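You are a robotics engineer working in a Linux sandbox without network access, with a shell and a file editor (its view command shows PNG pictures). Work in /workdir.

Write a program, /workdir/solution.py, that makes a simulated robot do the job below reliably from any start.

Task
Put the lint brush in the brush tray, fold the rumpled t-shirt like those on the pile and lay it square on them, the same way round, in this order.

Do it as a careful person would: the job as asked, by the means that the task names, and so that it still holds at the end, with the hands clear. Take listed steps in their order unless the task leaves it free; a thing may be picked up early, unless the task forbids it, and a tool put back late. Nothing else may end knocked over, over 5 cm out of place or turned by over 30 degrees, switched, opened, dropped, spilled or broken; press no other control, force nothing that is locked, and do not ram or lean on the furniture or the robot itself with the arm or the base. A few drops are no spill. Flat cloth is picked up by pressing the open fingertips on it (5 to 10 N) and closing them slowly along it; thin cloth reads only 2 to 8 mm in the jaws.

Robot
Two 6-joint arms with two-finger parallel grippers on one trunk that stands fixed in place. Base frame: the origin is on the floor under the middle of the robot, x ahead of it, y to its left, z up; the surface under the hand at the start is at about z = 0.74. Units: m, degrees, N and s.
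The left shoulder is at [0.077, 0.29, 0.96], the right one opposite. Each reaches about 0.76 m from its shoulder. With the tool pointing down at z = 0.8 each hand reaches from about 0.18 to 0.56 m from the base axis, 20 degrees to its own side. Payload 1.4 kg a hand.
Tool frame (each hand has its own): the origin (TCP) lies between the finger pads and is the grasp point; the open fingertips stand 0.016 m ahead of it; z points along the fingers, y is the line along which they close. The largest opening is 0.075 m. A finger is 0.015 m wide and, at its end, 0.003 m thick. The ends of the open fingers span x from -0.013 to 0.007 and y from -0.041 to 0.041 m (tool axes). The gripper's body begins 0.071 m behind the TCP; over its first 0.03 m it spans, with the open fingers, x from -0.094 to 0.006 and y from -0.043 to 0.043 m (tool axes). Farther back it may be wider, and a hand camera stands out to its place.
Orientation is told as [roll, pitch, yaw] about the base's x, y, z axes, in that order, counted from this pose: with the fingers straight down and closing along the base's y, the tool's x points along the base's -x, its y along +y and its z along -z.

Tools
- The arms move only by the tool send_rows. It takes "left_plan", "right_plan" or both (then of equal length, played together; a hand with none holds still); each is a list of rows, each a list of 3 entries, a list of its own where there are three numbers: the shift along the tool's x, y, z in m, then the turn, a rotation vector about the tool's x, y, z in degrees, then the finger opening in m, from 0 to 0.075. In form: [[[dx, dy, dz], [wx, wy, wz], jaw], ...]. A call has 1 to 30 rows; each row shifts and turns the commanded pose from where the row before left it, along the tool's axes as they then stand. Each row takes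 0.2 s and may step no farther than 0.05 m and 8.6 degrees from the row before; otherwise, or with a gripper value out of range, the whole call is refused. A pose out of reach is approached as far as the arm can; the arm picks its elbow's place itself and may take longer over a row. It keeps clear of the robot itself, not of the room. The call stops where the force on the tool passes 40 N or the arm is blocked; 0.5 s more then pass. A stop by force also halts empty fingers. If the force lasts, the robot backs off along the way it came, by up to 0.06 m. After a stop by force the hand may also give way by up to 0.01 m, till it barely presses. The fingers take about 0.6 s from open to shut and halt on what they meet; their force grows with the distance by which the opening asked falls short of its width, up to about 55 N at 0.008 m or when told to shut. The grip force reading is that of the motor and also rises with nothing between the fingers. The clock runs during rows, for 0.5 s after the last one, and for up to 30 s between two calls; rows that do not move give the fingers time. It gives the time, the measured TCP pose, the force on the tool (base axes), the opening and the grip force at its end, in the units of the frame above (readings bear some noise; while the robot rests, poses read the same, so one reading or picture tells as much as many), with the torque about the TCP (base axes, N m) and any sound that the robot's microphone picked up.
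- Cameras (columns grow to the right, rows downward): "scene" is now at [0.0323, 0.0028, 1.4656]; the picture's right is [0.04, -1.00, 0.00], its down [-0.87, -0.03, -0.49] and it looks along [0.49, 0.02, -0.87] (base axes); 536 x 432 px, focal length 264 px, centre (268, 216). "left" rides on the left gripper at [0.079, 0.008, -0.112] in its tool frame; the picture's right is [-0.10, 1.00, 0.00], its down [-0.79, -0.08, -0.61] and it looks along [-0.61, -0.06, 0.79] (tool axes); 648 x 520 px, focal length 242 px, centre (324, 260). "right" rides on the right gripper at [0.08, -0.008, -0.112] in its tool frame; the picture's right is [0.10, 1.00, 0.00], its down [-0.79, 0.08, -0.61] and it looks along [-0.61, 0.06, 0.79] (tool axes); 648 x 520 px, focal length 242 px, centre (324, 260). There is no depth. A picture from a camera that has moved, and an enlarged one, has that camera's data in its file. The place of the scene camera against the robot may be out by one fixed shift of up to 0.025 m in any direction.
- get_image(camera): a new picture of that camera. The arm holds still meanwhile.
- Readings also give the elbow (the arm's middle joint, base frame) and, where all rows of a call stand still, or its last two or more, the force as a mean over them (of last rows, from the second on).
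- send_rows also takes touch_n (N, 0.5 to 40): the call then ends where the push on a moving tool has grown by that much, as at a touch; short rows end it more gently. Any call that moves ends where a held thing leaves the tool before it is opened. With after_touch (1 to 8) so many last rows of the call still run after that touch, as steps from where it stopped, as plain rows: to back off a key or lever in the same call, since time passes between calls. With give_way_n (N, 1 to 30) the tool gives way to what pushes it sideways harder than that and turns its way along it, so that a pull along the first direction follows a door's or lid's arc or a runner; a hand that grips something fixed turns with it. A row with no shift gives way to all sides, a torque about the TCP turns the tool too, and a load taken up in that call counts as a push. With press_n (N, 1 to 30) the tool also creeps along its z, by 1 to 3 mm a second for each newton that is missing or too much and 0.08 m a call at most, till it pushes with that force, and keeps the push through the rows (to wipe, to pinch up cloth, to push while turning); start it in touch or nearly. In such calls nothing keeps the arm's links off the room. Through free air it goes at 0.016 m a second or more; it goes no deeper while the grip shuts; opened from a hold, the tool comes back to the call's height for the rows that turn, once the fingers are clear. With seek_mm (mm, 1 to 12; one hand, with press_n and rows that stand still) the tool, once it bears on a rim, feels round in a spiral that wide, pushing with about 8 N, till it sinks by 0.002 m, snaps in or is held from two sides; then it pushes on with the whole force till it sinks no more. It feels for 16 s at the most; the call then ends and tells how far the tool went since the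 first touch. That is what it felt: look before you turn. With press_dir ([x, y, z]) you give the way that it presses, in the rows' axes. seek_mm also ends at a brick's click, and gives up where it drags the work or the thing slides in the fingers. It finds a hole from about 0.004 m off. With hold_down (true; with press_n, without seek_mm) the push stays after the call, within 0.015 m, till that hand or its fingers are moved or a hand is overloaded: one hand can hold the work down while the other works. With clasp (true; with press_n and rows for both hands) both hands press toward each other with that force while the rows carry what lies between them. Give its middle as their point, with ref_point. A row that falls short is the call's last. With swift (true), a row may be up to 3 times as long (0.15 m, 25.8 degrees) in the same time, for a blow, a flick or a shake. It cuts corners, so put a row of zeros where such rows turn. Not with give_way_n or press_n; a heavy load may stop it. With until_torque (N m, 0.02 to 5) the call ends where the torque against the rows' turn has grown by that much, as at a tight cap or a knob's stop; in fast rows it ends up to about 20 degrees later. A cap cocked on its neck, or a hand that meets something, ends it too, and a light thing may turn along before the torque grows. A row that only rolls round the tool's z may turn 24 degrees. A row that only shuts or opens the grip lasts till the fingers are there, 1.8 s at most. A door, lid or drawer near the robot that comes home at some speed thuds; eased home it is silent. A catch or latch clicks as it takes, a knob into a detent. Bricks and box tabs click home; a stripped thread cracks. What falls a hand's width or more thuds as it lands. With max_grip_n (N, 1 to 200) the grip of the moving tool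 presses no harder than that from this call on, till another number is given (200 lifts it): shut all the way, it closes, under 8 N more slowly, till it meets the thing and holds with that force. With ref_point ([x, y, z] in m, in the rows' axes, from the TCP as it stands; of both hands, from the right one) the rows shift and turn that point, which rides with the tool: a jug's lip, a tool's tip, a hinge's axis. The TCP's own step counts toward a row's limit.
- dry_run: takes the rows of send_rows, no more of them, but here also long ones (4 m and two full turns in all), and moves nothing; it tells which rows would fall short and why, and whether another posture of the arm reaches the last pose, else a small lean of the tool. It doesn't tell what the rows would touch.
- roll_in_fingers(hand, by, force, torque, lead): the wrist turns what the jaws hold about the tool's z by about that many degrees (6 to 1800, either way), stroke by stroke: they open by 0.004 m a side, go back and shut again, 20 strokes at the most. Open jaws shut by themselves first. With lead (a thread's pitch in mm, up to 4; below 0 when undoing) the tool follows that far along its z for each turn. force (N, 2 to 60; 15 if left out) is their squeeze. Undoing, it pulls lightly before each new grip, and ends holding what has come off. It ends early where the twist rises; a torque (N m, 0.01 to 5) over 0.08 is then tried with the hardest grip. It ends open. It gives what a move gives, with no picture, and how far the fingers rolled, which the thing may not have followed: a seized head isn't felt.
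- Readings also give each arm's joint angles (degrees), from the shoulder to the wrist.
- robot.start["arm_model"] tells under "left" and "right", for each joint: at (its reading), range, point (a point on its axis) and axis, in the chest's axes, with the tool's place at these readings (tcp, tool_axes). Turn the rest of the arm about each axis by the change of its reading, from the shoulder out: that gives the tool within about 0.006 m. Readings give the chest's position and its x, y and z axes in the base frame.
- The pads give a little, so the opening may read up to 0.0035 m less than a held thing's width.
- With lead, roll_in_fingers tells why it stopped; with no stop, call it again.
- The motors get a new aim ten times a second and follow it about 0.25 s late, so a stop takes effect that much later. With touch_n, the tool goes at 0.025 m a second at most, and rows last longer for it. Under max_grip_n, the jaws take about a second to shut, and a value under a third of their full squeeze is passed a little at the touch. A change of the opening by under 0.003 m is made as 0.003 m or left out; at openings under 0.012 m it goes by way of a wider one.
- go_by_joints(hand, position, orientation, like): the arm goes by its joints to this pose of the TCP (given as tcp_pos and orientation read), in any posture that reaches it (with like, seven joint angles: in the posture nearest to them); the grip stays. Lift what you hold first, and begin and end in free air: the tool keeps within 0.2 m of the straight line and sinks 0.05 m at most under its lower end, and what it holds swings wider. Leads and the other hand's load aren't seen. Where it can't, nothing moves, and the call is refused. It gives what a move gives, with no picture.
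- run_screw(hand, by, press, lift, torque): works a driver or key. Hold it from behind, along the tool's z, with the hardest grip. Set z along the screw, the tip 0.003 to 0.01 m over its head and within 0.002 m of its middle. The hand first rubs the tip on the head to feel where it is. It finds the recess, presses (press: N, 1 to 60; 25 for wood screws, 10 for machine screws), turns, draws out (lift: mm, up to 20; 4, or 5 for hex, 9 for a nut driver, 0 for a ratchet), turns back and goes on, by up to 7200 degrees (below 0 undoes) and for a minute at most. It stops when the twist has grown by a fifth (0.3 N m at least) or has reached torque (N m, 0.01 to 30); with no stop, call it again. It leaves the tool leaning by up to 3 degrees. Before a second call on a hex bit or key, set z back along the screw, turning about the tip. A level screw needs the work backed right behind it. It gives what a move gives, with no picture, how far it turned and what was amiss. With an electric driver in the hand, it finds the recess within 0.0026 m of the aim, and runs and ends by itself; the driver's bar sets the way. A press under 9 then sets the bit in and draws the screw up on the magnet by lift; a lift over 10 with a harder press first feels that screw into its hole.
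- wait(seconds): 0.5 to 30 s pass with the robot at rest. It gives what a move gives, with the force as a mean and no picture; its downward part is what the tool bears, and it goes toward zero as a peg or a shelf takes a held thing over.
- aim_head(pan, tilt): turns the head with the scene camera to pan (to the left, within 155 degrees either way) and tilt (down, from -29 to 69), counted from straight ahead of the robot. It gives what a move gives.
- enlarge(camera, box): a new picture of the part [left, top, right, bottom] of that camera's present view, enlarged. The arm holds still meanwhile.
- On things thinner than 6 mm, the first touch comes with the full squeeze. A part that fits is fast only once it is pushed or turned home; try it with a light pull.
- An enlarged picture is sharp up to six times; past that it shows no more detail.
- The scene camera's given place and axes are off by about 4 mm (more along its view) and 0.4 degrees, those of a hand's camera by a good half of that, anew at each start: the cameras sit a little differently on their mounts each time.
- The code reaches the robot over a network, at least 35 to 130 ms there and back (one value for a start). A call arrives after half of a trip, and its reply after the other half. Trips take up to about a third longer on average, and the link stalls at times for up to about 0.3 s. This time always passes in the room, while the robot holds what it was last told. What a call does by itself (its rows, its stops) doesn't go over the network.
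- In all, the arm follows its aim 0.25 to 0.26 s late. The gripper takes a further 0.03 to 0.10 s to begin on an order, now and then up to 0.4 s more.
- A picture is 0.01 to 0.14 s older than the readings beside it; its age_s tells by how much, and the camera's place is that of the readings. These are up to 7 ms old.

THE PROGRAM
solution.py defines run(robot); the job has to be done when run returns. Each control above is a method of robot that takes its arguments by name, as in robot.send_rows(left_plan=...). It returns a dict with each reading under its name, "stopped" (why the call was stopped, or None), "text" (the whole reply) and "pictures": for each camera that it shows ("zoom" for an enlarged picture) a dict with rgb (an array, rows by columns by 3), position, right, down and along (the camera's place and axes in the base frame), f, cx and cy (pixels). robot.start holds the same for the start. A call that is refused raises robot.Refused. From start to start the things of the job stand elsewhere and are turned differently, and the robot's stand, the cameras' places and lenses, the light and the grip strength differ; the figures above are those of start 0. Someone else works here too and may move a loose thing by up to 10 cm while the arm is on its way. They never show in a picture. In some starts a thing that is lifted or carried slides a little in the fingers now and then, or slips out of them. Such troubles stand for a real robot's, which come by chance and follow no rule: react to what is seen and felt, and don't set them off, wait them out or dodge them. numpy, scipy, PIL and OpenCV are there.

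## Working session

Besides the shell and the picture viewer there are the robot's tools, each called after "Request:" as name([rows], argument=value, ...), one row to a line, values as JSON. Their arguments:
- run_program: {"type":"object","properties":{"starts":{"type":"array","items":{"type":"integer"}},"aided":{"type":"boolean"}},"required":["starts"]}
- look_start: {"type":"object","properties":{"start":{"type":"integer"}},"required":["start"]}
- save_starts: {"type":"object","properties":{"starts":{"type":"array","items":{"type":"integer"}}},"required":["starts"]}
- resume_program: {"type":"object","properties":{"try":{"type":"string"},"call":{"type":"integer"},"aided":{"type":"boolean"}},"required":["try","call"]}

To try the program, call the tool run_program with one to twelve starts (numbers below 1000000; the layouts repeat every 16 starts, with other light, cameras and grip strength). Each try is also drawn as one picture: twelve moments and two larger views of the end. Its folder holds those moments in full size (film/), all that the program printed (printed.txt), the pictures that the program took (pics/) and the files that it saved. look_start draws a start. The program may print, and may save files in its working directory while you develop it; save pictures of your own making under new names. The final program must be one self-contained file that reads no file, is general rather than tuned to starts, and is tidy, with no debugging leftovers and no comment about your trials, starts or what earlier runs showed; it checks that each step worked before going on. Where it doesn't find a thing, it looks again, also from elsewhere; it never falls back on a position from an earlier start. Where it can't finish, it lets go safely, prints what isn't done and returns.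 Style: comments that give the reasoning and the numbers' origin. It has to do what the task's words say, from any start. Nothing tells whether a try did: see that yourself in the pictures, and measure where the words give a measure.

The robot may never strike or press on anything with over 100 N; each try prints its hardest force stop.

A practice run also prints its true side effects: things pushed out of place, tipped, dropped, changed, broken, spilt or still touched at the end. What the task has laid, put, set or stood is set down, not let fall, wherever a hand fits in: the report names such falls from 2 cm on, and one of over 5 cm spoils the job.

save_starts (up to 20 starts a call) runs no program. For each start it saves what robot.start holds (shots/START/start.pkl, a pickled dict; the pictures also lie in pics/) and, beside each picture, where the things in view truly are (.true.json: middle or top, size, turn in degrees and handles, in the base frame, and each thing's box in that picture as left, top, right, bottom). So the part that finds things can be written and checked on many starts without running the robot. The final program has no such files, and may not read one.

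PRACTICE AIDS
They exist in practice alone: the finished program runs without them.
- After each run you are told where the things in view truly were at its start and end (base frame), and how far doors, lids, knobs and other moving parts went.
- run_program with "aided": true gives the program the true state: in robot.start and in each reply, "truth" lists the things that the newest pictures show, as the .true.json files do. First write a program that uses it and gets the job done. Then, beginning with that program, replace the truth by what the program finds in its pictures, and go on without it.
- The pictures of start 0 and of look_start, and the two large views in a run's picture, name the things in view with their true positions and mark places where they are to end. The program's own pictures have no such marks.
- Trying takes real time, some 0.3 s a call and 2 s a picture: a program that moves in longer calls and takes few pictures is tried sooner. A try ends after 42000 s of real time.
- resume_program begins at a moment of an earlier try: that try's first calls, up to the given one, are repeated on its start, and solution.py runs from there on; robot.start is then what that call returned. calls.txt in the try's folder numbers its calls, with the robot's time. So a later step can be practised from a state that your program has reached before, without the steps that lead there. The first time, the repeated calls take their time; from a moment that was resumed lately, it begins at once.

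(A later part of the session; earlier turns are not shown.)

```bash
cd /workdir && cat dev/shape.py dev/brush.py
```

```text
from brush import *

PILE_TOP = TABLE + 0.04
X, Y = np.array([1.0, 0.0]), np.array([0.0, 1.0])


def outline(plan, mask):
    contours, _ = cv2.findContours(mask.astype(np.uint8), cv2.RETR_EXTERNAL, cv2.CHAIN_APPROX_NONE)
    c = max(contours, key=len)[:, 0]
    return plan.xy[c[:, 1], c[:, 0]]


def find_pile(plan):
    parts = blobs(opened(filled(plan.blue), 0.008), 0.04)
    def fullness(blob):
        _, _, a, b = box_of(plan.xy[blob])
        return blob.sum() * Plan.CELL ** 2 / (a * b)
    return max(parts, key=fullness)


def shirt_mask(plan, pile):
    return filled(blobs(opened(closed(plan.blue, 0.002) & ~grown(pile, 0.006), 0.004), 0.02)[0])


def find_collar(edge, toward):
    """The two collar points: ends of the hull's side that spans the neck hollow."""
    hull = np.sort(cv2.convexHull(np.round(edge * 1000).astype(np.int32), returnPoints=False)[:, 0])
    centre = edge.mean(0)
    best = None
    for i, j in zip(hull, np.roll(hull, -1)):
        a, b = edge[i], edge[j]
        span = np.linalg.norm(b - a)
        if not 0.12 < span < 0.21:
            continue
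        out = unit([b[1] - a[1], a[0] - b[0]])
        out *= np.sign(out @ (a - centre))
        between = edge[i:j] if i < j else np.r_[edge[i:], edge[:j]]
        depth = ((a - between) @ out).max()
        if 0.008 < depth < 0.05 and out @ toward > 0.7 and (best is None or out @ toward > best[0]):
            best = out @ toward, a, b, out
    return best and best[1:]


def ends_of_line(plan, mask, point, direction):
    s = np.arange(-0.8, 0.8, 0.001)
    pts = point + s[:, None] * direction
    rc = np.round(plan.cell(pts)).astype(int)
    ok = (rc >= 0).all(1) & (rc < mask.shape).all(1)
    inside = pts[ok][mask[rc[ok, 0], rc[ok, 1]]]
    return inside[0], inside[-1]


def fit_line(points):
    vx, vy, x, y = cv2.fitLine(points.astype(np.float32) * 1000, cv2.DIST_HUBER, 2, 0.01, 0.01)[:, 0]
    return np.array([x, y]) / 1000, np.array([vx, vy], float)


def walk(edge, start, end):
    """The outline from one of its points to another, the short way round."""
    n = len(edge)
    step = 1 if (end - start) % n < n / 2 else -1
    return edge[(start + step * np.arange((step * (end - start)) % n + 1)) % n]


def peaks(edge, reach=12):
    """How far each point of the outline stands out from the chord between its neighbours."""
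    before, after = np.roll(edge, reach, 0), np.roll(edge, -reach, 0)
    chord = after - before
    normal = np.c_[chord[:, 1], -chord[:, 0]] / np.maximum(np.linalg.norm(chord, axis=1), 1e-6)[:, None]
    normal *= np.sign(np.sum(normal * (edge - edge.mean(0))))
    return np.sum((edge - before) * normal, 1)


def side_line(plan, mask, ys, end):
    point, axis = fit_line(np.array([ends_of_line(plan, mask, y * Y, X)[end] for y in ys]))
    return point, axis * np.sign(axis[1])


class FarSide:
    """The far side of a shirt that lies across the table with its hem at the left."""

    def __init__(self, plan, mask):
        self.edge = edge = outline(plan, mask)
        self.corner = edge[np.argmax(edge @ [0.8, 1])]
        self.point, self.axis = side_line(plan, mask, self.corner[1] - np.linspace(0.04, 0.32, 25), 1)
        self.across = np.array([self.axis[1], -self.axis[0]])
        inward, up = (self.point - edge) @ self.across, (self.corner - edge) @ self.axis
        tip = int(np.argmax(0.5 * up - inward))
        sharp = peaks(edge)
        collar = int(np.argmax(np.where((inward > 0.11) & (inward < 0.23) & (up > 0.5), sharp + 0.1 * up - 0.02 * inward, -1)))
        self.top = walk(edge, collar, tip)
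        self.tip, self.collar = edge[tip], edge[collar]
        self.sharp, self.inward, self.length = sharp[collar], inward[collar], up[collar]

    def shoulder(self, inward):
        """The point of the shoulder's edge that lies so far inside the side seam."""
        return self.top[np.argmin(np.abs((self.point - self.top) @ self.across - inward))]


def sight(plan, near, pile, guess):
    """The shift that carries the scene camera's plan onto a hand camera's plan of the same cloth."""
    rgb = cv2.GaussianBlur(near.rgb.astype(np.float32), (0, 0), 0.8) + 4
    colour, grey = np.log(rgb[..., 2] / rgb[..., 0]), rgb.mean(-1)
    cloth = colour > np.mean(np.percentile(colour[near.seen], [4, 96]))
    finger = ~cloth & (grey < 0.42 * np.percentile(grey[near.seen & ~cloth], 90))
    middle = near.xy.mean((0, 1))
    weight = np.exp(-0.5 * np.sum((near.xy - middle) ** 2, -1) / 0.06 ** 2) * ~grown(opened(finger, 0.002) | ~near.seen, 0.004)
    for z in (TABLE, PILE_TOP):
        weight *= ~pile.covers(near.lift(near.xy, z) - guess, 0.012)
    n = 20
    row, col = np.round(plan.cell(near.origin - guess)).astype(int)
    pad = 200
    known = np.pad(plan.blue, pad)[pad + row - n:pad + row + cloth.shape[0] + n, pad + col - n:pad + col + cloth.shape[1] + n]
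    wrong = cv2.matchTemplate(known.astype(np.float32), (weight * (1 - 2 * cloth)).astype(np.float32), cv2.TM_CCORR) + np.sum(weight * cloth)
    shifts = near.origin - plan.origin + Plan.CELL * (np.moveaxis(np.mgrid[-n:n + 1, -n:n + 1], 0, -1) + [row, col])
    cost = wrong * Plan.CELL ** 2 + 0.4 * np.sum((shifts - guess) ** 2, -1)
    best = np.unravel_index(np.argmin(cost), cost.shape)
    return shifts[best], wrong[best] / weight.sum()


class Pile:
    def __init__(self, plan):
        self.mask = find_pile(plan)
        self.edge = plan.lift(outline(plan, self.mask), PILE_TOP - 0.008)
        self.middle, self.yaw, self.length, self.width = box_of(self.edge)

    def covers(self, xy, margin=0.0):
        rel = xy - self.middle
        return (np.abs(rel @ heading(self.yaw)) < self.length / 2 + margin) & (np.abs(rel @ heading(self.yaw + 90)) < self.width / 2 + margin)
from motion import *

GRIP_BACK = 0.036
HANDLE = 0.011
RELAY, RELAY_YAW = np.array([0.325, 0.21]), -5.0


def brush_attitude(body, hand, spot, yaw):
    """Fingers across the handle. The right hand takes it leaned, as it has to be at the far tray, so the brush lands nearly flat."""
    reach = body.reach[hand]
    turns = sorted((yaw, yaw + 180), key=lambda turn: abs(wrap(turn)))
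    options = [attitude(turns[0], lean, turns[0] + 90) for lean in (22, 26, 30) if hand == "right"]
    options += [reach.leaned(spot, attitude(turn), lean) for turn in turns for lean in range(0, 41, 2)]
    for R in options:
        if min(reach.slack(spot, R), reach.slack(spot + 0.04 * UP, R)) > 0.012:
            return R
    raise Trouble("the brush is out of reach")


def grip_brush(body, hand, middle, yaw):
    """Grip the handle just behind the head. Returns the gripped point of its axis, the brush's bearing and the tool's attitude."""
    spot = at(middle - GRIP_BACK * heading(yaw), TABLE)
    R = brush_attitude(body, hand, spot, yaw)
    high = 0.06 if spot[1] > 0.19 else 0.1
    body.must({hand: [(spot + [0.02, 0, 0.17], R, OPEN), (spot + high * UP, R, OPEN)]})
    near = body.glance(hand, middle, TABLE + BRUSH_TOP, 0.16)
    pad = find_pad(near)
    body.robot.log('pad', hand, middle.round(3), round(yaw), pad)
    if pad:
        # A pad that looks too long lies higher than the table: on the shirt or on the pile.
        eye = near.pic["position"][2]
        top = eye - (eye - near.z) * PAD_LENGTH / pad[2]
        top = near.z if top < near.z + 0.012 else top
        yaw += wrap(pad[1] - yaw, 180)
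        seen = near.lift(pad[0], top) - PAD_TO_MIDDLE * heading(yaw)
        if np.linalg.norm(seen - middle) > 0.045 + top - near.z:
            raise Trouble("the brush has been moved")
        spot = at(seen - GRIP_BACK * heading(yaw), top - BRUSH_TOP)
        R = brush_attitude(body, hand, spot, yaw)
    tip = spot + HANDLE * UP + 0.008 * R[:, 2] + 0.014 * abs(R[2, 1]) * UP
    body.must({hand: [(tip + 0.04 * UP, R, 0.046), (tip, R, None)]}, step=[0.03, 0.015])
    body.settle({hand: tip})
    body.jaws([hand], [0, 0], max_grip_n=40)
    if not 0.015 < body.width(hand) < 0.04:
        raise Trouble("the fingers missed the brush's handle")
    return spot + HANDLE * UP, yaw, R, tip


def carry_brush(body, hand, way, step):
    body.must({hand: way}, step=step)
    if body.width(hand) < 0.012:
        raise Trouble("the brush slipped out of the fingers")


def let_go_brush(body, hand):
    p, R = body.aim[hand]
    body.jaws([hand], [0.042])
    body.go({hand: [(p - 0.045 * R[:, 2] + 0.02 * UP, R, None), (p - 0.1 * R[:, 2] + 0.06 * UP, R, None)]}, step=[0.02, 0.045])


def pass_brush_on(body, middle, yaw):
    """The left hand lays the brush where the right hand, which alone reaches the tray, can take it."""
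    hold, yaw, R, tip = grip_brush(body, "left", middle, yaw)
    turn = wrap(RELAY_YAW - yaw, 180)
    R2 = attitude(RELAY_YAW)
    goal = at(RELAY - GRIP_BACK * heading(yaw + turn), TABLE + 0.004)
    carry_brush(body, "left", [(tip + 0.02 * UP, R, None), (at(goal, tip[2] + 0.02), R2, None), (goal, R2, None)], [0.02, 0.03, 0.012])
    let_go_brush(body, "left")
    body.park(["left"])


def tray_pose(body, tray, hold, yaw, R, tip):
    """Tool pose that lays the held brush along the tray's middle, rolled as little as the reach allows."""
    centre, tray_yaw = tray[:2]
    along = heading(tray_yaw)
    centre = centre - along * np.clip(0.1 * along @ (centre - body.reach["right"].base), -0.012, 0.012)
    for roll in sorted(range(-20, 51, 2), key=abs):
        for head in (tray_yaw, tray_yaw + 180):
            out = head + 90 if heading(head + 90) @ (centre - body.reach["right"].base) > 0 else head - 90
            out += 0.4 * wrap(body.reach["right"].toward(centre) - out)
            turn = tilt(roll, out) @ spin(np.radians(head - yaw) * UP)
            # A rolled head touches the tray's floor with its edge, 0.024 m from the axis.
            goal = at(centre - GRIP_BACK * heading(head), TABLE + 0.006 + HANDLE + 0.02 * abs(np.sin(np.radians(roll)))) + turn @ (tip - hold)
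            R2 = turn @ R
            if min(body.reach["right"].slack(goal + rise * UP, R2) for rise in (0, 0.035)) > 0.012:
                return goal, R2
    raise Trouble("the tray is out of reach")


def tray_offset(body, tray):
    """How far the right hand's camera sees the tray to the side of where the scene camera put it."""
    centre, yaw = tray[:2]
    near = body.glance("right", centre, TABLE + TRAY_RIM * 0.7, 0.2)
    side = heading(yaw + 90)
    # Only the picture above the fingertips is free of the gripper.
    free = near.seen & (project(near.pic, np.dstack([near.xy, np.full(near.seen.shape, near.z)]))[..., 1] < project(near.pic, body.pose("right")[0])[1] - 10)
    along, across = (near.xy - centre) @ heading(yaw), (near.xy - centre) @ side
    band = free & (np.abs(along) < 0.1) & (np.abs(across) < 0.095) & ~near.blue
    dull = opened(band & (near.light < 0.7 * np.percentile(near.light[band], 90)), 0.004)
    if dull.sum() < 500:
        return np.zeros(2)
    low, high = np.percentile(across[dull], [1, 99])
    body.robot.log('tray', round(low, 3), round(high, 3), dull.sum())
    return side * (low + high) / 2 if 0.095 < high - low < 0.145 else np.zeros(2)


def put_in_tray(body, middle, yaw):
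    body.must({"right": (np.array([0.32, -0.1, 0.935]), attitude(20), None)})
    hold, yaw, R, tip = grip_brush(body, "right", middle, yaw)
    tray = find_tray(body.look())
    if tray is None:
        raise Trouble("the tray is not to be seen")
    goal, R2 = tray_pose(body, tray, hold, yaw, R, tip)
    # Low over the rumpled shirt (0.05 m high), so that a brush that slips doesn't fall far.
    half = R @ spin(Rotation.from_matrix(R.T @ R2).as_rotvec() / 2)
    carry_brush(body, "right", [(at(tip, 0.83), R, None), (np.array([0.47, -0.06, 0.85]), half, None),
                                (at(goal - [0.04, 0, 0], 0.84), R2, None), (goal + 0.04 * UP, R2, None)], [0.025, 0.04, 0.04, 0.025])
    goal = goal + at(tray_offset(body, tray), 0)
    body.play(body.tracks({"right": [(goal + 0.025 * UP + body.aim["right"][0] - body.pose("right")[0], R2, None)]}, 0.015))
    body.settle({"right": goal + 0.025 * UP}, tries=1)
    body.play(body.tracks({"right": [(body.aim["right"][0] - 0.027 * UP, None, None)]}, 0.009))
    let_go_brush(body, "right")
    body.park(["right"])


def in_tray(brush, tray):
    """Both ends of the brush (0.185 x 0.048 m) lie within the tray's floor (0.25 x 0.1 m)."""
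    ends = brush[0] + np.outer([-0.085, 0.085], heading(brush[1])) - tray[0]
    return np.all(np.abs(ends @ heading(tray[1])) < 0.125) and np.all(np.abs(ends @ heading(tray[1] + 90)) < [0.042, 0.031])


def stow_brush(body):
    for attempt in range(8):
        plan = body.look()
        brush, tray = find_brush(plan), find_tray(plan)
        body.robot.log('brush', brush, tray)
        try:
            if not brush or not tray:
                raise Trouble("the brush or its tray is not to be seen")
            if in_tray(brush, tray):
                return
            grip = at(brush[0] - GRIP_BACK * heading(brush[1]), TABLE)
            if grip[1] > 0.19 and (np.linalg.norm(brush[0] - RELAY) > 0.035 or abs(wrap(brush[1] - RELAY_YAW, 180)) > 20):
                pass_brush_on(body, *brush)
            else:
                put_in_tray(body, *brush)
        except Trouble as trouble:
            print("Brush:", trouble)
            body.give_up_hold()
    raise Trouble("the brush is not in its tray")
```

```bash
cd /workdir && cat dev/dbg.py dev/st.py dev/stage.py dev/sp.py dev/sim.py dev/fake.py dev/clear.py dev/zs.py dev/v.py dev/m.py; python3 dev/st.py view/a.png 4 0.0018 020 down,up,flat,strip
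```

```text
import sys,time,pickle,json,numpy as np
class Spy:
    """logs every call to log.txt"""
    def __init__(s,robot):
        s._r=robot;s.Refused=robot.Refused;s.start=dict(robot.start);s.n=0;s.t0=time.time();s.truth=robot.start.get('truth')
        s.f=open('log.txt','w',buffering=1)
        if 'arm_model' not in s.start: s.start['arm_model']=pickle.load(open('/workdir/shots/0/start.pkl','rb'))['arm_model']
        s.body=None
    def log(s,*a): print(*a,file=s.f)
    def shirt(s):
        for t in s.truth or []:
            if t['name']=='cleanroom t-shirt': return t
    def __getattr__(s,name):
        fn=getattr(s._r,name)
        def call(**kw):
            r=fn(**kw);s.n+=1
            if r.get('truth'): s.truth=r['truth']
            o={k:(len(v) if 'plan' in k else v) for k,v in kw.items()}
            s.log(f'#{s.n} {name} {o} t={r.get("clock")} real={time.time()-s.t0:.0f}',*(['STOP',r['stopped']] if r.get('stopped') else []),*[f'!!{k}: {v}' for k,v in r.items() if 'reach' in k or 'sound' in k or 'short' in k])
            if name=='send_rows':
                for h in('left','right'):
                    if h+'_plan' in kw: s.log('     ',h[0],r[h+'_tcp_pos'],r[h+'_orientation'],'F',r[h+'_wrist_force'],'w',r[h+'_width'],'g',r[h+'_gripper_force'])
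            if name in('enlarge','get_image') and kw['camera']=='scene' and r.get('truth') and s.shirt():
                t=s.shirt();s.log('      shirt',t.get('own_corners'),'neck',t.get('neck'),'open',t.get('lies_open'),'top',t.get('top_z'),{k:v for k,v in t.items() if k not in('own_corners','neck','lies_open','top_z','corners','box','name','centre')})
            if name=='enlarge' and r.get('truth'): s.log('      things',[(t['name'][:10],t.get('centre') or t.get('top'),t.get('yaw'),t.get('tilt'),t.get('size')) for t in r['truth'] if t['name']!='cleanroom t-shirt'])
            return r
        return call
def which(robot):
    import os
    return int(os.getcwd().split('start')[-1].split('_')[0])
def state(body,tag):
    pickle.dump(dict(aim=body.aim,jaw=body.jaw,view=body.view,offset=body.offset,pile=getattr(body,"pile",None),n=body.robot.n),open(f'state_{tag}.pkl','wb'));body.robot.log('== state',tag,'after call',body.robot.n)
def restore(body,path):
    d=pickle.load(open(path,'rb'));body.aim=d['aim'];body.jaw=d['jaw'];body.view=d["view"];body.offset=d["offset"];body.pile=d["pile"]
"""st.py out cols res run tags [starts]: top view of the first zoom picture after each named state"""
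import sys,glob,re,os
from top import *
from mont import mont
out,cols,res,run,tags=sys.argv[1:6];starts=sys.argv[6:];ims=[];lab=[]
for d in sorted(glob.glob(f'runs/{run}_start*'),key=lambda d:int(d.split('start')[-1])):
    s=d.split('start')[-1]
    if starts and s not in starts: continue
    txt=open(d+'/log.txt').read();z=sorted(glob.glob(d+'/pics/*zoom.png'))
    for tag in tags.split(','):
        m=re.search(r'== state '+tag+r'\b',txt)
        k=len(re.findall(r'#\d+ enlarge',txt[:m.start()])) if m else 999
        if k>=len(z):
            continue
        p=loadpic(z[k]);p['position']=p['position']+[.004,.001,-.013]
        yr=(-.6,-.1) if tag=='done' else (float(os.environ.get('Y0',-.3)),.5)
        ims.append(top(p,z=.79 if tag=='done' else .745,res=float(res),xr=(.15,float(os.environ.get('X1',.76))),yr=yr));lab.append(f'{s} {tag}')
mont(ims,out,int(cols),1,lab)
"""stage.py run stage... : log lines of the named stages, compact"""
import sys,re,glob
run=sys.argv[1];want=sys.argv[2].split(',');starts=sys.argv[3:]
for d in sorted(glob.glob(f'runs/{run}_start*')):
    if starts and d.split('start')[-1] not in starts: continue
    txt=open(d+'/log.txt').read();parts=re.split(r'== state (\w+).*\n',txt);print('=====',d)
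    for body,name in zip(parts[::2],parts[1::2]+['rest']):
        if name not in want: continue
        out=[]
        for l in body.split('\n'):
            if re.match(r'#\d+ (get_image|enlarge)',l) or l.strip().startswith(('shirt','things')) or not l: continue
            l=re.sub(r"\{'(left|right)_plan': (\d+)(, 'right_plan': \d+)?",r'\2',l);l=re.sub(r" real=\d+|'press_dir': \[.*?\], |'|send_rows|\}| hand out of reach, approached as far as the arm can","",l)
            l=re.sub(r'(\.\d{3})\d+',r'\1',l);l=re.sub(r'\[([-\d]+)\.\d, ([-\d]+)\.\d, ([-\d]+)\.\d\]',r'[\1 \2 \3]',l).replace('0.','.').replace(',','')
            if l.startswith('  '): out[-1]+=' |'+l.strip()
            else: out.append(l)
        print('\n'.join(out))
"""sp.py run [starts]: grip readings, sights and spans per stage"""
import sys,re,glob
for d in sorted(glob.glob(f'runs/{sys.argv[1]}_start*'),key=lambda d:int(d.split('start')[-1])):
    s=d.split('start')[-1]
    if sys.argv[2:] and s not in sys.argv[2:]: continue
    parts=re.split(r'== state (\w+).*\n',open(d+'/log.txt').read())
    for body,name in zip(parts[::2],parts[1::2]+['rest']):
        L=body.split('\n');o=[]
        for i,l in enumerate(L):
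            if l.startswith('sight'): m=re.findall(r'-?\d+\.\d*',l);o.append(f's{l[6]}({float(m[2])*1000:.0f},{float(m[3])*1000:.0f};{m[4][1:]})')
            if l.startswith('span'): m=l.split();o.append(f'{m[1][1:]}:{float(m[2])*1000:.0f}+{float(m[3])*1000:.0f}')
            if 'press_n' in l:
                o.append('['+' '.join(x.strip()[0]+'%.1f'%(1000*float(re.search(r' w (\S+)',x)[1])) for x in L[i+1:i+3] if x.startswith('      ') and ' w ' in x)+']')
        if o: print(s,name,' '.join(o))
import sys,os;sys.path.insert(0,'/workdir/dev')
import fake,cloth,dbg,shape,motion
from cloth import *
from top import loadpic
os.makedirs('/tmp/f_start0',exist_ok=True)
Z='/workdir/runs/016_start1/pics/030_zoom.png'
base=loadpic(Z)
def paint(poly):
    """the start picture with the shirt replaced by a polygon"""
    p=dict(base);im=p['rgb'].copy();q=dict(p,position=p['position']+[.004,.001,-.013])
    P=lambda pts:np.round(project(q,[(x,y,.745) for x,y in pts])).astype(np.int32)
    cv2.fillPoly(im,[P([(.19,.3),(.66,.3),(.66,-.18),(.63,-.25),(.19,-.25)])],[200,185,165]);cv2.fillPoly(im,[P(poly)],[65,105,145]);p['rgb']=im;return p
DOWNP=[(.215,.435),(.6,.435),(.6,.05),(.66,.02),(.72,-.08),(.5,-.2),(.44,-.225),(.43,-.21),(.36,-.2),(.29,-.21),(.278,-.225),(.215,-.205)]
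STRIP=[(.215,.435),(.5,.435),(.5,-.205),(.44,-.225),(.43,-.21),(.36,-.2),(.29,-.21),(.278,-.225),(.215,-.205)]
PACK=[(.218,-.2),(.5,-.2),(.5,.14),(.44,.16),(.43,.145),(.36,.135),(.29,.145),(.278,.16),(.218,.14)]
class F(fake.Fake):
    cur=base
    def enlarge(s,**k): return {'pictures':{'zoom':s.cur}}
os.chdir('/tmp/f_start0');f=F([]);r=dbg.Spy(f);b=Body(r);b.face_table();b.park();b.view=loadpic('/workdir/runs/016_start1/pics/002_scene.png')
cloth.sight=lambda plan,near,pile,guess:(guess,0)
g0=Body.glance
def glance(self,hand,xy,z=.745,size=.12):
    p=g0(self,hand,xy,z,size);p.blue[:]=False;return p
Body.glance=glance
pile=Pile(b.look());print(pile.middle,pile.length,pile.width,pile.yaw)
def stage(n,fn,poly=None,**k):
    print('--',n,'from call',f.t)
    if poly: f.cur=paint(poly)
    fn(b,pile,**k)
UP1=[(.215,.44),(.6,.435),(.59,.05),(.63,.04),(.69,-.06),(.5,-.19),(.44,-.225),(.43,-.21),(.36,-.2),(.29,-.21),(.278,-.225),(.215,-.205)]
if __name__=='__main__':
    stage('spread',spread);stage('turn',turn_over,UP1);stage('far',fold_far,DOWNP);stage('over',fold_over,STRIP);stage('stack',stack,PACK);print(f.now['clock'])
"""dry run of the solution against saved pictures: checks code paths and reach"""
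import sys,pickle,glob,numpy as np,os
from top import loadpic
from core import *
from clear import clearance
class Fake:
    Refused=RuntimeError
    def __init__(s,zooms):
        s.start=pickle.load(open('/workdir/shots/1/start.pkl','rb'));s.now=dict(s.start);s.now.pop('pictures');s.zooms=list(zooms);s.t=0
        s.reach={h:Reach(s.start['arm_model'][h],s.start['chest position']) for h in HANDS}
    def send_rows(s,**kw):
        r=dict(s.now);pose={h:(np.array(r[h+'_tcp_pos']),Rotation.from_euler('xyz',r[h+'_orientation'],degrees=True).as_matrix()@DOWN) for h in HANDS}
        n=max(len(v) for k,v in kw.items() if k.endswith('_plan'));worst=(1,'');bad=None
        for i in range(n):
            for h in HANDS:
                if h+'_plan' not in kw: continue
                d,w,j=kw[h+'_plan'][i];p,R=pose[h];k=3 if kw.get('swift') else 1
                assert np.linalg.norm(d)<=.05*k and np.linalg.norm(w)<=8.6*k,(d,w)
                p=p+R@d;R=R@spin(np.radians(w));pose[h]=p,R
                sl,q,dd=s.reach[h].solve(p,R)
                if sl<.001 or dd<.1 or (np.abs(q-[0,90,0])>[87,87,117]).any(): bad=(h,i,np.round(p,3),round(sl,3),np.round(q),round(dd,2))
                r[h+'_tcp_pos']=list(np.round(p,5));r[h+'_orientation']=list(Rotation.from_matrix(R@DOWN).as_euler('xyz',degrees=True));r[h+'_width']=max(j,.004)
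            c=clearance(pose,.035)
            if c[0]<worst[0]: worst=(round(c[0],3),c[1],i,[np.round(pose[h][0],2).tolist() for h in HANDS])
        if bad: print('UNREACH call',s.t,*bad)
        if worst[0]<.015: print('CLOSE call',s.t,*worst)
        s.t+=1;r['clock']=round(r['clock']+.2*n+.6,1);s.now=r;return r
    def aim_head(s,**k): return s.now
    def get_image(s,camera): return {'pictures':{camera:loadpic('/workdir/runs/007_start1/pics/003_scene.png') if camera=='scene' else s.start['pictures'][camera]}}
    def enlarge(s,**k): return {'pictures':{'zoom':loadpic(s.zooms.pop(0) if len(s.zooms)>1 else s.zooms[0])}}
if __name__=='__main__':
    os.makedirs('/tmp/f_start0',exist_ok=True);zs=[os.path.abspath(z) for z in sys.argv[1:]];os.chdir('/tmp/f_start0')
    import runpy
    runpy.run_path('/workdir/solution.py')['run'](Fake(zs))
"""capsule model of the arms: clearance between them, to the wall, platform and table"""
import pickle,numpy as np
from core import *
S=pickle.load(open('/workdir/shots/1/start.pkl','rb'))
REACH={h:Reach(S['arm_model'][h],S['chest position']) for h in HANDS}
def parts(h,tcp,R):
    r=REACH[h];wrist=tcp-R@r.tool;out=at(unit(wrist[:2]-r.base),0);z=R[:,2];u=unit([z@out,z[2]])
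    v=np.array([np.linalg.norm(wrist[:2]-r.base),wrist[2]])-r.neck*u-r.shoulder;d=np.linalg.norm(v)
    a=np.arccos(np.clip((d*d+r.upper**2-r.fore**2)/(2*d*r.upper),-1,1));e=r.shoulder+r.upper*heading(bearing(v)+np.degrees(a))
    P=lambda q:at(r.base,q[1])+out*q[0]
    T=lambda *q:tcp+R@np.array(q)
    segs={'base':(at(r.base,.89),P(r.shoulder),.05),'upper':(P(r.shoulder),P(e),.045),'fore':(P(e),P(r.shoulder+v),.045),'neck':(P(r.shoulder+v),wrist,.04),
          'hand':(wrist,T(-.044,0,-.105),.036),'rail':(T(-.044,-.025,-.09),T(-.044,.025,-.09),.03),'rail2':(T(-.075,0,-.086),T(-.01,0,-.086),.02),'cam':(T(-.02,0,-.125),T(.08,0,-.115),.018),'finger':(T(-.04,0,-.07),T(0,0,.006),.01)}
    s=np.linspace(0,1,9)[:,None]
    return {k:(a+(b-a)*s,rad) for k,(a,b,rad) in segs.items()}
def clearance(poses,margin=0):
    P={h:parts(h,*poses[h]) for h in HANDS};out=[]
    for k,(a,ra) in P['left'].items():
        for m,(b,rb) in P['right'].items(): out.append((np.linalg.norm(a[:,None]-b,axis=2).min()-ra-rb-margin,f'L{k}-R{m}'))
    for h in HANDS:
        for k,(a,r) in P[h].items():
            out.append((.495-a[:,1].max()-r+.015,f'{h} {k}-wall'))
            if k not in('base','upper'): out.append((np.hypot(np.maximum(a[:,0]-.152,0),np.maximum(a[:,2]-.89,0)).min()-r+.01,f'{h} {k}-platform'))
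            if k!='finger':
                top=np.where((a[:,1]<-.24)&(a[:,0]<.56),.78,.74);out.append(((a[:,2]-top).min()-r+.015,f'{h} {k}-table'))
            if k not in('base','upper'): out.append((np.linalg.norm(a[:,:2]-[0,0],axis=1).min()-r-.04,f'{h} {k}-post'))
    return min(out)
"""zs.py run index.. : paths of the n-th zoom pictures of every start of a run"""
import sys,glob
for d in sorted(glob.glob(f'runs/{sys.argv[1]}_start*'),key=lambda d:int(d.split('start')[-1])):
    z=sorted(glob.glob(d+'/pics/*zoom.png'))
    for i in sys.argv[2:]:
        if int(i)<len(z): print(z[int(i)])
"""v.py out cols res file... : top views for scene pictures"""
import sys,glob
from top import *
from mont import mont
fs=sys.argv[4:];ims=[]
for f in fs:
    p=loadpic(f)
    if 'zoom' in f or 'scene' in f: p['position']=p['position']+[.004,.001,-.013]
    ims.append(top(p,res=float(sys.argv[3]),xr=(.14,.8),yr=(float(__import__("os").environ.get("Y0",-.62)),.52)))
mont(ims,sys.argv[1],int(sys.argv[2]),1,[f.replace('runs/','').replace('/pics','') for f in fs])
"""m.py out cols height file... : montage with a common height"""
import sys,cv2
from mont import mont
H=int(sys.argv[3]);fs=sys.argv[4:];ims=[cv2.imread(f) for f in fs]
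mont([cv2.resize(i,None,fx=H/i.shape[0],fy=H/i.shape[0],interpolation=cv2.INTER_AREA) for i in ims],sys.argv[1],int(sys.argv[2]),1,[f.replace('runs/','').replace('/pics','') for f in fs])
```

View /workdir/start0/pics/000_scene.png

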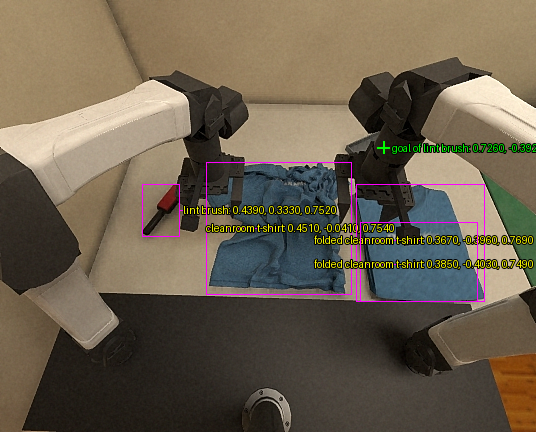

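View /workdir/view/a.png

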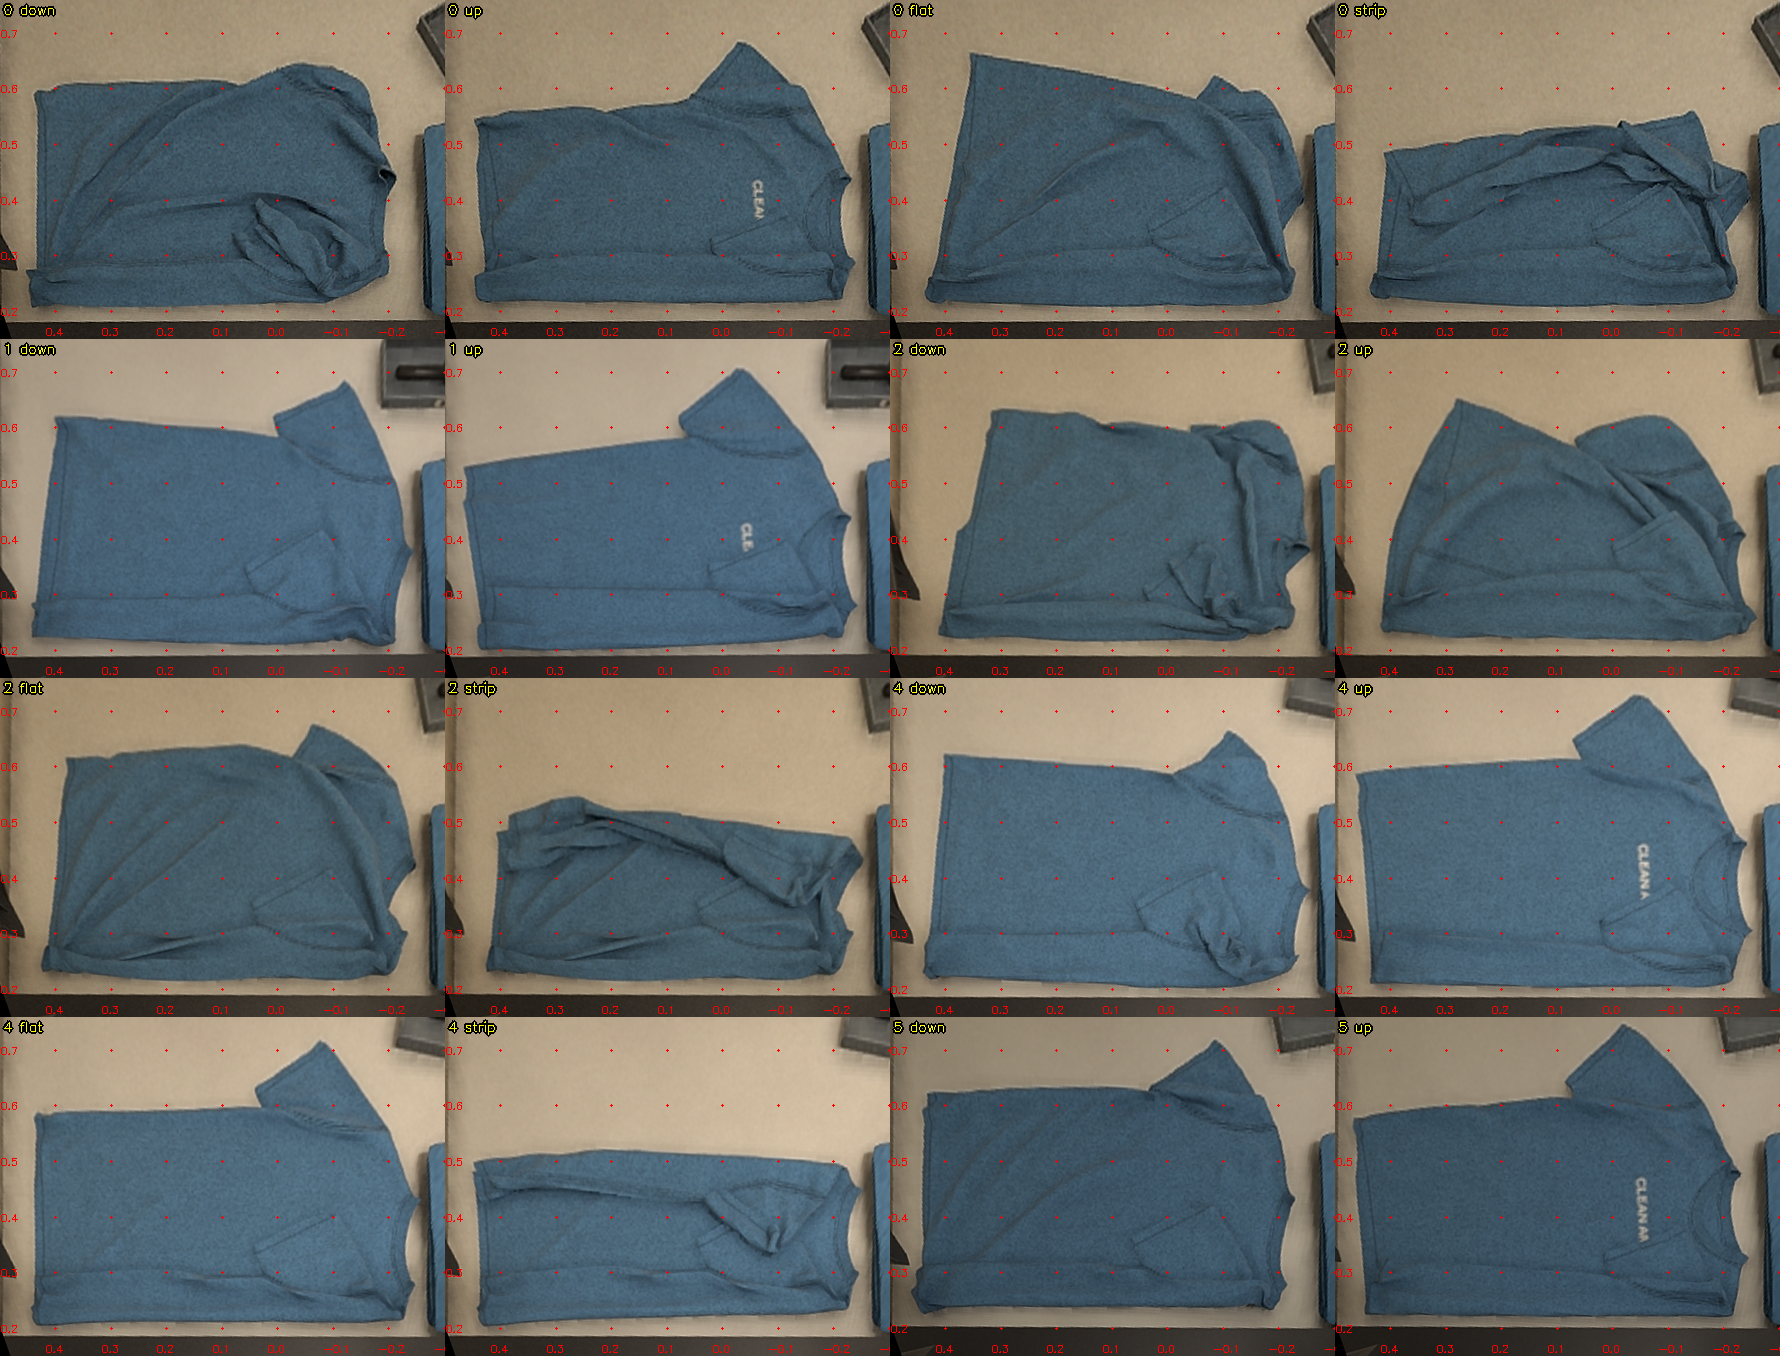

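```bash
cd /workdir && python3 dev/sp.py 020; python3 dev/stage.py 020 rest 3 | head -60; cat shots/0/pics/*scene.true.json | head -120
```

```text
0 down [r4.4] sl(-4,-12;.005) [l3.1] .57:24+10 .59:24+22
0 up sl(3,-4;.01) sr(-10,-3;.027) [l2.4 r2.4] .561:10+-0 .581:10+-0 .601:10+-2 .621:10+4 .641:10+9 .661:10+17
0 flat sl(1,-2;.007) sr(-4,-6;.011) [l2.0 r2.6] .581:10+-1 .601:10+-2 .621:10+2 .641:10+9 .661:10+18
0 strip sl(7,-2;.009) sr(-8,-6;.015) [l2.4 r2.2]
0 rest sl(-5,-15;.011) [l42.0] sr(-4,-3;.009) [r2.4]
1 down [r4.0] sl(-7,-2;.007) [l3.7] .57:10+3 .59:10+8 .61:10+13 .63:10+26
1 up sl(-5,-4;.004) sr(1,-7;.006) [l2.2 r2.4] .583:10+-0 .603:10+-1 .623:10+3 .643:10+7 .663:10+15
2 down [r4.7] sl(-7,-6;.005) [l2.3] .57:30+11 .59:30+22
2 up sl(5,8;.005) sr(-5,11;.019) [l2.3 r2.5] .535:10+0 .555:10+-3 .575:10+-2 .595:10+-5 .615:10+-1 .635:10+-1 .655:10+0
2 flat sl(2,13;.005) sr(-9,8;.004) [l2.5 r2.5] .49:8+-3 .51:8+-2 .53:8+2 .55:8+-3 .57:8+1 .59:8+2 .61:8+3
2 strip sl(10,17;.012) sr(-3,8;.011) [l2.5 r2.5]
2 rest sl(-13,-15;.018) [l42.0] sl(-14,-19;.038) [l0.0] sl(-20,-39;.032) [l2.1] sr(-10,-11;.02) [r0.0] sr(-12,-14;.076) [r0.4] sr(-10,-18;.064) [r0.0]
4 down [r5.1] sl(-6,-4;.005) [l3.3] .57:10+4 .59:10+11 .61:10+19
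4 up sl(2,3;.008) sr(7,7;.008) [l4.2 r0.0] sr(1,-0;.014) [r4.2] .58:9+1 .6:9+0 .62:9+7 .64:9+14 .66:9+25
4 flat sl(0,5;.005) sr(6,8;.012) [l3.0 r2.4] .598:11+3 .618:11+4 .638:11+8 .658:11+17
4 strip sl(-2,3;.011) sr(30,24;.005) [l2.1 r3.0]
4 packet sl(-6,-11;.008) [l41.7] sr(2,11;.013) [r2.7]
5 down [r2.7] sl(-21,-6;.028) [l3.8] .57:1+5 .59:1+5 .61:1+7 .63:1+17
5 up sl(-29,-2;.038) sr(-6,17;.018) [l3.2 r2.3] .587:5+1 .607:5+0 .627:5+8 .647:5+15
===== runs/020_start3
#1 aim_head {pan: -3 tilt: 57 t=1.2
#3  10 t=4.1 |l [.198 .331 1.022] [0 -15 0] F [2 -2 2] w .075 g .0 |r [.181 -.481 1.000] [-0 -10 -50] F [3 -2 3] w .075 g .1
brush (array([.404 .297]) 4.085) (array([ .692 -.365]) -85.840 .284 .135)
#5  8 t=6.7 |l [.370 .295 .820] [-0 -0 4] F [0 1 2] w .075 g .0
pad left [.405 .297] 4 (array([.442 .291]) 7.125 .085)
#7  4 t=8.4 |l [.366 .282 .763] [-0 -0 7] F [-1 -0 3] w .046 g .1
#8  1 t=9.2 |l [.363 .282 .76] [-0 -0 7] F [-2 0 2] w .046 g .1
#9  2 max_grip_n: 40 t=11.3 |l [.363 .282 .758] [-0 -0 7] F [2 0 1] w .021 g 39.0
#10  8 t=13.5 |l [.290 .212 .763] [-0 -0 -5] F [1 0 -0] w .021 g 37.8
#11  1 t=14.6 |l [.289 .213 .762] [-0 -0 -5] F [-0 1 2] w .042 g .0
#12  7 t=16.6 |l [.286 .214 .915] [-0 1 -5] F [0 0 -2] w .042 g .1
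#13  7 t=18.7 |l [.199 .331 1.022] [0 -15 0] F [3 -1 4] w .074 g .0
brush (array([.333 .213]) -8.130) (array([ .692 -.365]) -85.914 .283 .135)
#15  10 t=21.6 |r [.321 -.101 .952] [-0 -0 19] F [-6 -5 -3] w .075 g .0
#16  11 t=24.6 |r [.299 .212 .822] [22 0 -7] F [3 5 1] w .075 g .0
pad right [.334 .213] -8 (array([.388 .225]) -5.194 .105)
#18  4 t=26.3 |r [.288 .224 .795] [22 -0 -5] F [0 0 1] w .046 g .1
#19  1 t=27.1 |r [.286 .221 .784] [22 -0 -5] F [1 1 1] w .046 g .1
#20  2 max_grip_n: 40 t=29.4 |r [.285 .224 .784] [23 0 -5] F [0 -2 0] w .0 g 31.8
#21  1 t=3.9 |l [.198 .331 1.022] [0 -15 0] F [-0 -1 -0] w .046 g .1 |r [.284 .223 .784] [23 0 -5] F [-2 -3 1] w .045 g .1
#22  4 t=32.3 |r [.282 .217 .913] [29 -2 -5] F [5 9 0] w .045 g .1
#23  6 t=34.2 |l [.199 .331 1.022] [0 -15 0] F [2 -3 0] w .074 g .1
#24  19 t=38.7 |r [.180 -.481 1.000] [-0 -10 -50] F [3 -2 0] w .075 g .1
brush (array([.333 .218  ]) -11.003) (array([ .693 -.365]) -86.185 .283 .135)
#26  10 t=41.6 |r [.322 -.102 .951] [-0 -0 19] F [-0 -1 0] w .075 g .2
#27  11 t=44.5 |r [.298 .218 .821] [22 0 -10] F [0 -1 1] w .075 g .1
pad right [.333 .219] -11 (array([.387 .227]) -8.746 .105)
#29  4 t=46.3 |r [.286 .232 .793] [22 -0 -9] F [2 3 1] w .044 g .1
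#30  1 t=47.1 |r [.283 .228 .782] [22 0 -9] F [5 8 -0] w .044 g .0
#31  1 t=48.0 |r [.282 .228 .782] [22 0 -8] F [-2 -6 -0] w .044 g .1
#32  1 t=48.9 |r [.284 .232 .787] [22 -0 -8] F [-6 -13 1] w .044 g .2
#33  2 max_grip_n: 40 t=51.1 |r [.284 .231 .786] [22 0 -8] F [-1 -4 0] w .0 g 2.7
#34  1 t=52.5 |l [.198 .330 1.021] [0 -15 0] F [0 0 -0] w .046 g .1 |r [.284 .231 .786] [22 0 -8] F [-2 -5 0] w .045 g .0
#35  4 t=54.3 |r [.282 .229 .914] [32 -2 -9] F [5 10 0] w .045 g .1
#36  6 t=56.3 |l [.199 .331 1.022] [0 -15 0] F [3 -1 3] w .074 g .0
#37  20 t=6.9 |r [.179 -.481 1.000] [-0 -10 -50] F [4 -2 1] w .073 g .0
brush (array([.333 .220]) -12.528) (array([ .692 -.365]) -85.914 .284 .135)
#39  10 t=63.8 |r [.320 -.101 .952] [-0 -0 19] F [-7 -5 -2] w .073 g .0
#40  11 t=66.6 |r [.299 .222 .821] [22 0 -12] F [0 -0 1] w .073 g .0
pad right [.334 .221] -13 (array([.387 .228]) -9.462 .105)
#42  4 t=68.3 |r [.288 .235 .796] [22 -0 -10] F [0 -0 1] w .046 g .0
#43  1 t=69.2 |r [.284 .230 .781] [22 -0 -10] F [1 1 0] w .046 g .0
#44  1 t=7.0 |r [.284 .231 .781] [22 -0 -10] F [-0 -3 0] w .046 g .0
#45  1 t=7.9 |r [.284 .234 .787] [22 -0 -9] F [2 1 -1] w .046 g .1
#46  2 max_grip_n: 40 t=73.1 |r [.283 .233 .786] [22 -0 -9] F [-4 -6 0] w .0 g 6.4
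#47  1 t=74.6 |l [.197 .332 1.022] [0 -15 0] F [1 -1 1] w .046 g .0 |r [.284 .234 .787] [22 -0 -9] F [-3 -7 0] w .044 g .1
#48  4 t=76.0 |r [.280 .230 .916] [32 -2 -9] F [2 4 -0] w .044 g .1
#49  6 t=77.9 |l [.199 .332 1.022] [0 -15 0] F [2 -2 3] w .075 g .0
#50  20 t=82.5 |r [.180 -.481 1.001] [-0 -10 -50] F [3 -2 2] w .074 g .0
brush (array([.334 .223]) -14.036) (array([ .692 -.365]) -85.914 .284 .135)
#52  10 t=85.4 |r [.321 -.102 .951] [-0 -0 19] F [-5 -4 -2] w .074 g .0
#53  11 t=88.2 |r [.300 .225 .821] [22 0 -14] F [-6 -10 1] w .074 g .1
pad right [.335 .224] -14 (array([.387 .229]) -12.528 .105)
#55  4 t=9.0 |r [.289 .242 .795] [23 0 -12] F [4 7 1] w .046 g .1
#56  1 t=9.8 |r [.284 .234 .775] [21 0 -12] F [3 4 3] w .046 g .1
#57  1 t=91.7 |r [.285 .237 .782] [22 0 -12] F [-2 -5 -0] w .046 g .0
#58  2 max_grip_n: 40 t=94.0 |r [.285 .240 .786] [22 0 -12] F [0 -0 -0] w .0 g 22.9
#59  1 t=96.2 |l [.198 .331 1.022] [0 -15 0] F [0 1 0] w .044 g .0 |r [.285 .240 .786] [22 0 -12] F [-2 -2 0] w .045 g .1
#60  4 t=97.6 |r [.285 .236 .915] [32 -2 -12] F [2 4 -0] w .045 g .1
{"time_s": 0.0, "things": [{"name": "lint brush", "centre": [0.439, 0.333, 0.752], "size": [0.185, 0.048, 0.025], "yaw": -24.0, "tilt": 0, "foot_top_z": [0.74, 0.765], "box": [142, 184, 179, 236]}, {"name": "brush tray", "top": [0.726, -0.392, 0.744], "size": [0.25, 0.1], "yaw": -59.0}, {"name": "cleanroom t-shirt", "centre": [0.451, -0.041, 0.754], "corners": [[0.212, 0.164, 0.742], [0.196, -0.188, 0.774], [0.568, -0.246, 0.744], [0.594, 0.231, 0.747]], "top_z": 0.792, "own_corners": [[0.212, 0.164, 0.742], [0.201, -0.19, 0.764], [0.577, -0.237, 0.743], [0.594, 0.231, 0.747]], "lies_open": 0.44, "neck": [0.597, -0.049, 0.77], "box": [206, 162, 351, 294]}, {"name": "folded cleanroom t-shirt", "centre": [0.367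, -0.396, 0.769], "size": [0.286, 0.372, 0.02], "yaw": -89.0, "tilt": 0, "foot_top_z": [0.76, 0.779], "box": [356, 184, 484, 301]}, {"name": "folded cleanroom t-shirt", "centre": [0.385, -0.403, 0.749], "size": [0.286, 0.372, 0.02], "yaw": -91.0, "tilt": 0, "foot_top_z": [0.736, 0.762], "box": [360, 222, 477, 301]}]}
```

```bash
cd /workdir && python3 dev/stage.py 020 packet,rest 4 | cut -c1-330; grep -n "== state" runs/020_start4/log.txt; python3 dev/stage.py 020 rest 0 | cut -c1-330 | head -30
```

```text
===== runs/020_start4
strip 91.8 88.4 .29 {left: (array([ .255 -.228]) array([.234  .440])) right: (array([ .477 -.226]) array([.496 .446]))
#110  18 t=204.8 |l [.257 -.215 .828] [-18 -3 -10] F [2 -2 1] w .041 g .0
sight left [ .256 -.22 ] [-.006 -.011] .008
#112  2 t=205.9 |l [.249 -.217 .783] [-18 -3 -11] F [1 -0 1] w .041 g .0
#113  2 t=206.8 !!left: row 2 (row 2: the arm would meet the robots body; short by .012 m and .0 degrees) |l [.249 -.218 .773] [-18 -3 -11] F [0 -0 2] w .041 g .0
#114  10 press_n: 6 max_grip_n: 35 t=207.6 !!left: row 1 (row 1: the arm would meet the robots body; short by .0 m and .0 degrees) |l [.249 -.218 .773] [-18 -3 -11] F [0 -1 1] w .041 g .3
#115  2 t=208.7 |l [.247 -.212 .820] [-16 -1 -10] F [-6 11 -2] w .007 g .0
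#116  4 t=21.1 |l [.249 -.210 .820] [-41 3 -14] F [3 -5 -1] w .0 g .0
#117  20 t=214.7 |r [.508 -.196 .821] [-0 -0 19] F [-5 -0 1] w .042 g .0
sight right [ .478 -.219] [.002 .011] .013
#119  2 t=215.7 |r [.477 -.205 .768] [-0 0 20] F [9 2 -0] w .042 g .6
#120  1 t=216.4 |r [.475 -.207 .769] [-0 1 19] F [5 2 -2] w .042 g .1
#121  1 t=217.2 |r [.479 -.207 .777] [-0 0 20] F [-2 0 -2] w .042 g .0
#122  2 t=218.2 |r [.488 -.205 .771] [-0 -1 19] F [-0 0 2] w .042 g .1
#123  10 press_n: 6 max_grip_n: 35 t=226.3 |r [.486 -.201 .757] [0 -1 20] F [1 1 9] w .002 g 3.9
#124  2 t=227.3 |r [.475 -.205 .788] [1 1 19] F [1 0 -2] w .002 g 3.8
#125  23 t=232.5 |l [.250 .028 .884] [-10 14 -1] F [-0 -0 1] w .0 g .0 |r [.486 .018 .877] [25 -14 18] F [-0 -1 0] w .002 g 3.2
hem .107 {left: np.float64(.218) right: np.float64(.270)
#129  12 t=235.7 |l [.25 .218 .792] [0 15 0] F [-0 0 2] w .0 g .0 |r [.491 .255 .790] [54 -42 3] F [-3 -4 3] w .002 g 3.5
#130  8 t=238.0 |l [.257 .239 .876] [0 16 0] F [-1 -0 -2] w .024 g .1 |r [.462 .235 .841] [53 -39 5] F [4 5 -2] w .024 g .1
#131  20 t=242.6 |l [.195 .33 1.039] [1 -14 0] F [3 -1 4] w .075 g .1 |r [.179 -.481 1.009] [-0 -10 -50] F [1 -2 2] w .074 g .1
packet 108.0 .288 [.237 .305] .412 {left: (array([.262 .178 ]) -72.011 .05 22) right: (array([.544 .243]) 107.988 .05 8)
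#133  30 t=249.5 |l [.254 .211 .907] [-0 -19 -54] F [0 0 2] w .050 g .0 |r [.523 .070 .890] [-5 -69 80] F [-9 -5 1] w .049 g .0
#134  11 t=252.4 !!right: row 11 (row 11: the arm is stretched; short by .007 m and 1.0 degrees) |l [.252 .174 .825] [0 -21 -71] F [-0 -0 2] w .050 g .1 |r [.549 .239 .822] [-83 -50 178] F [-2 -1 2] w .049 g .2
48:== state brush after call 21
115:== state down after call 47
193:== state up after call 74
257:== state flat after call 95
296:== state strip after call 108
348:== state packet after call 131
===== runs/020_start0
strip 89.3 96.4 .309 {left: (array([ .234 -.216]) array([.242 .436 ])) right: (array([ .528 -.162]) array([.465 .406]))
#116  18 t=207.1 |l [.242 -.202 .836] [-19 2 -10] F [1 -3 2] w .042 g .0
sight left [ .234 -.209] [-.005 -.015] .011
#118  2 t=208.1 |l [.233 -.213 .783] [-19 2 -10] F [0 1 2] w .042 g .0
#119  2 t=209.1 !!left: row 2 (row 2: the arm would meet the robots body; short by .01 m and .0 degrees) |l [.233 -.214 .773] [-19 2 -10] F [1 -0 3] w .042 g .1
#120  10 press_n: 6 max_grip_n: 35 t=209.8 !!left: row 1 (row 1: the arm would meet the robots body; short by .0 m and .0 degrees) |l [.233 -.214 .773] [-19 2 -10] F [0 0 3] w .042 g .0
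#121  2 t=211.1 |l [.230 -.207 .820] [-18 4 -10] F [7 -12 -1] w .005 g .7
#122  3 t=212.2 |l [.231 -.206 .817] [-41 3 -15] F [3 -7 -2] w .0 g 1.8
#123  21 t=217.0 |r [.521 -.160 .830] [-0 -5 22] F [0 0 1] w .041 g .0
sight right [ .529 -.155] [-.004 -.003] .009
#125  2 t=218.0 |r [.523 -.160 .776] [-0 -5 22] F [-7 -2 1] w .041 g .1
#126  2 t=219.0 |r [.523 -.159 .758] [-0 -4 22] F [-1 -1 5] w .041 g .0
#127  10 press_n: 6 max_grip_n: 35 t=222.5 |r [.523 -.154 .757] [0 -5 22] F [0 -0 8] w .002 g 33.5
#128  2 t=223.5 |r [.513 -.157 .787] [1 -2 22] F [0 0 -2] w .002 g 33.0
#129  24 t=228.9 |l [.234 -.003 .880] [-9 15 -2] F [-2 -1 1] w .0 g 1.7 |r [.542 -.012 .878] [27 -24 17] F [-4 -2 -0] w .002 g 33.1
hem .077 {left: np.float64(.090) right: np.float64(.238)
#133  12 t=231.3 !!right: row 8 (row 8: the arm would meet the other arm; short by .004 m and 1.0 degrees) |l [.233 .055 .833] [-4 16 -0] F [3 -3 -0] w .0 g 1.6 |r [.539 .164 .827] [41 -39 10] F [4 1 -0] w .002 g 34.0
```

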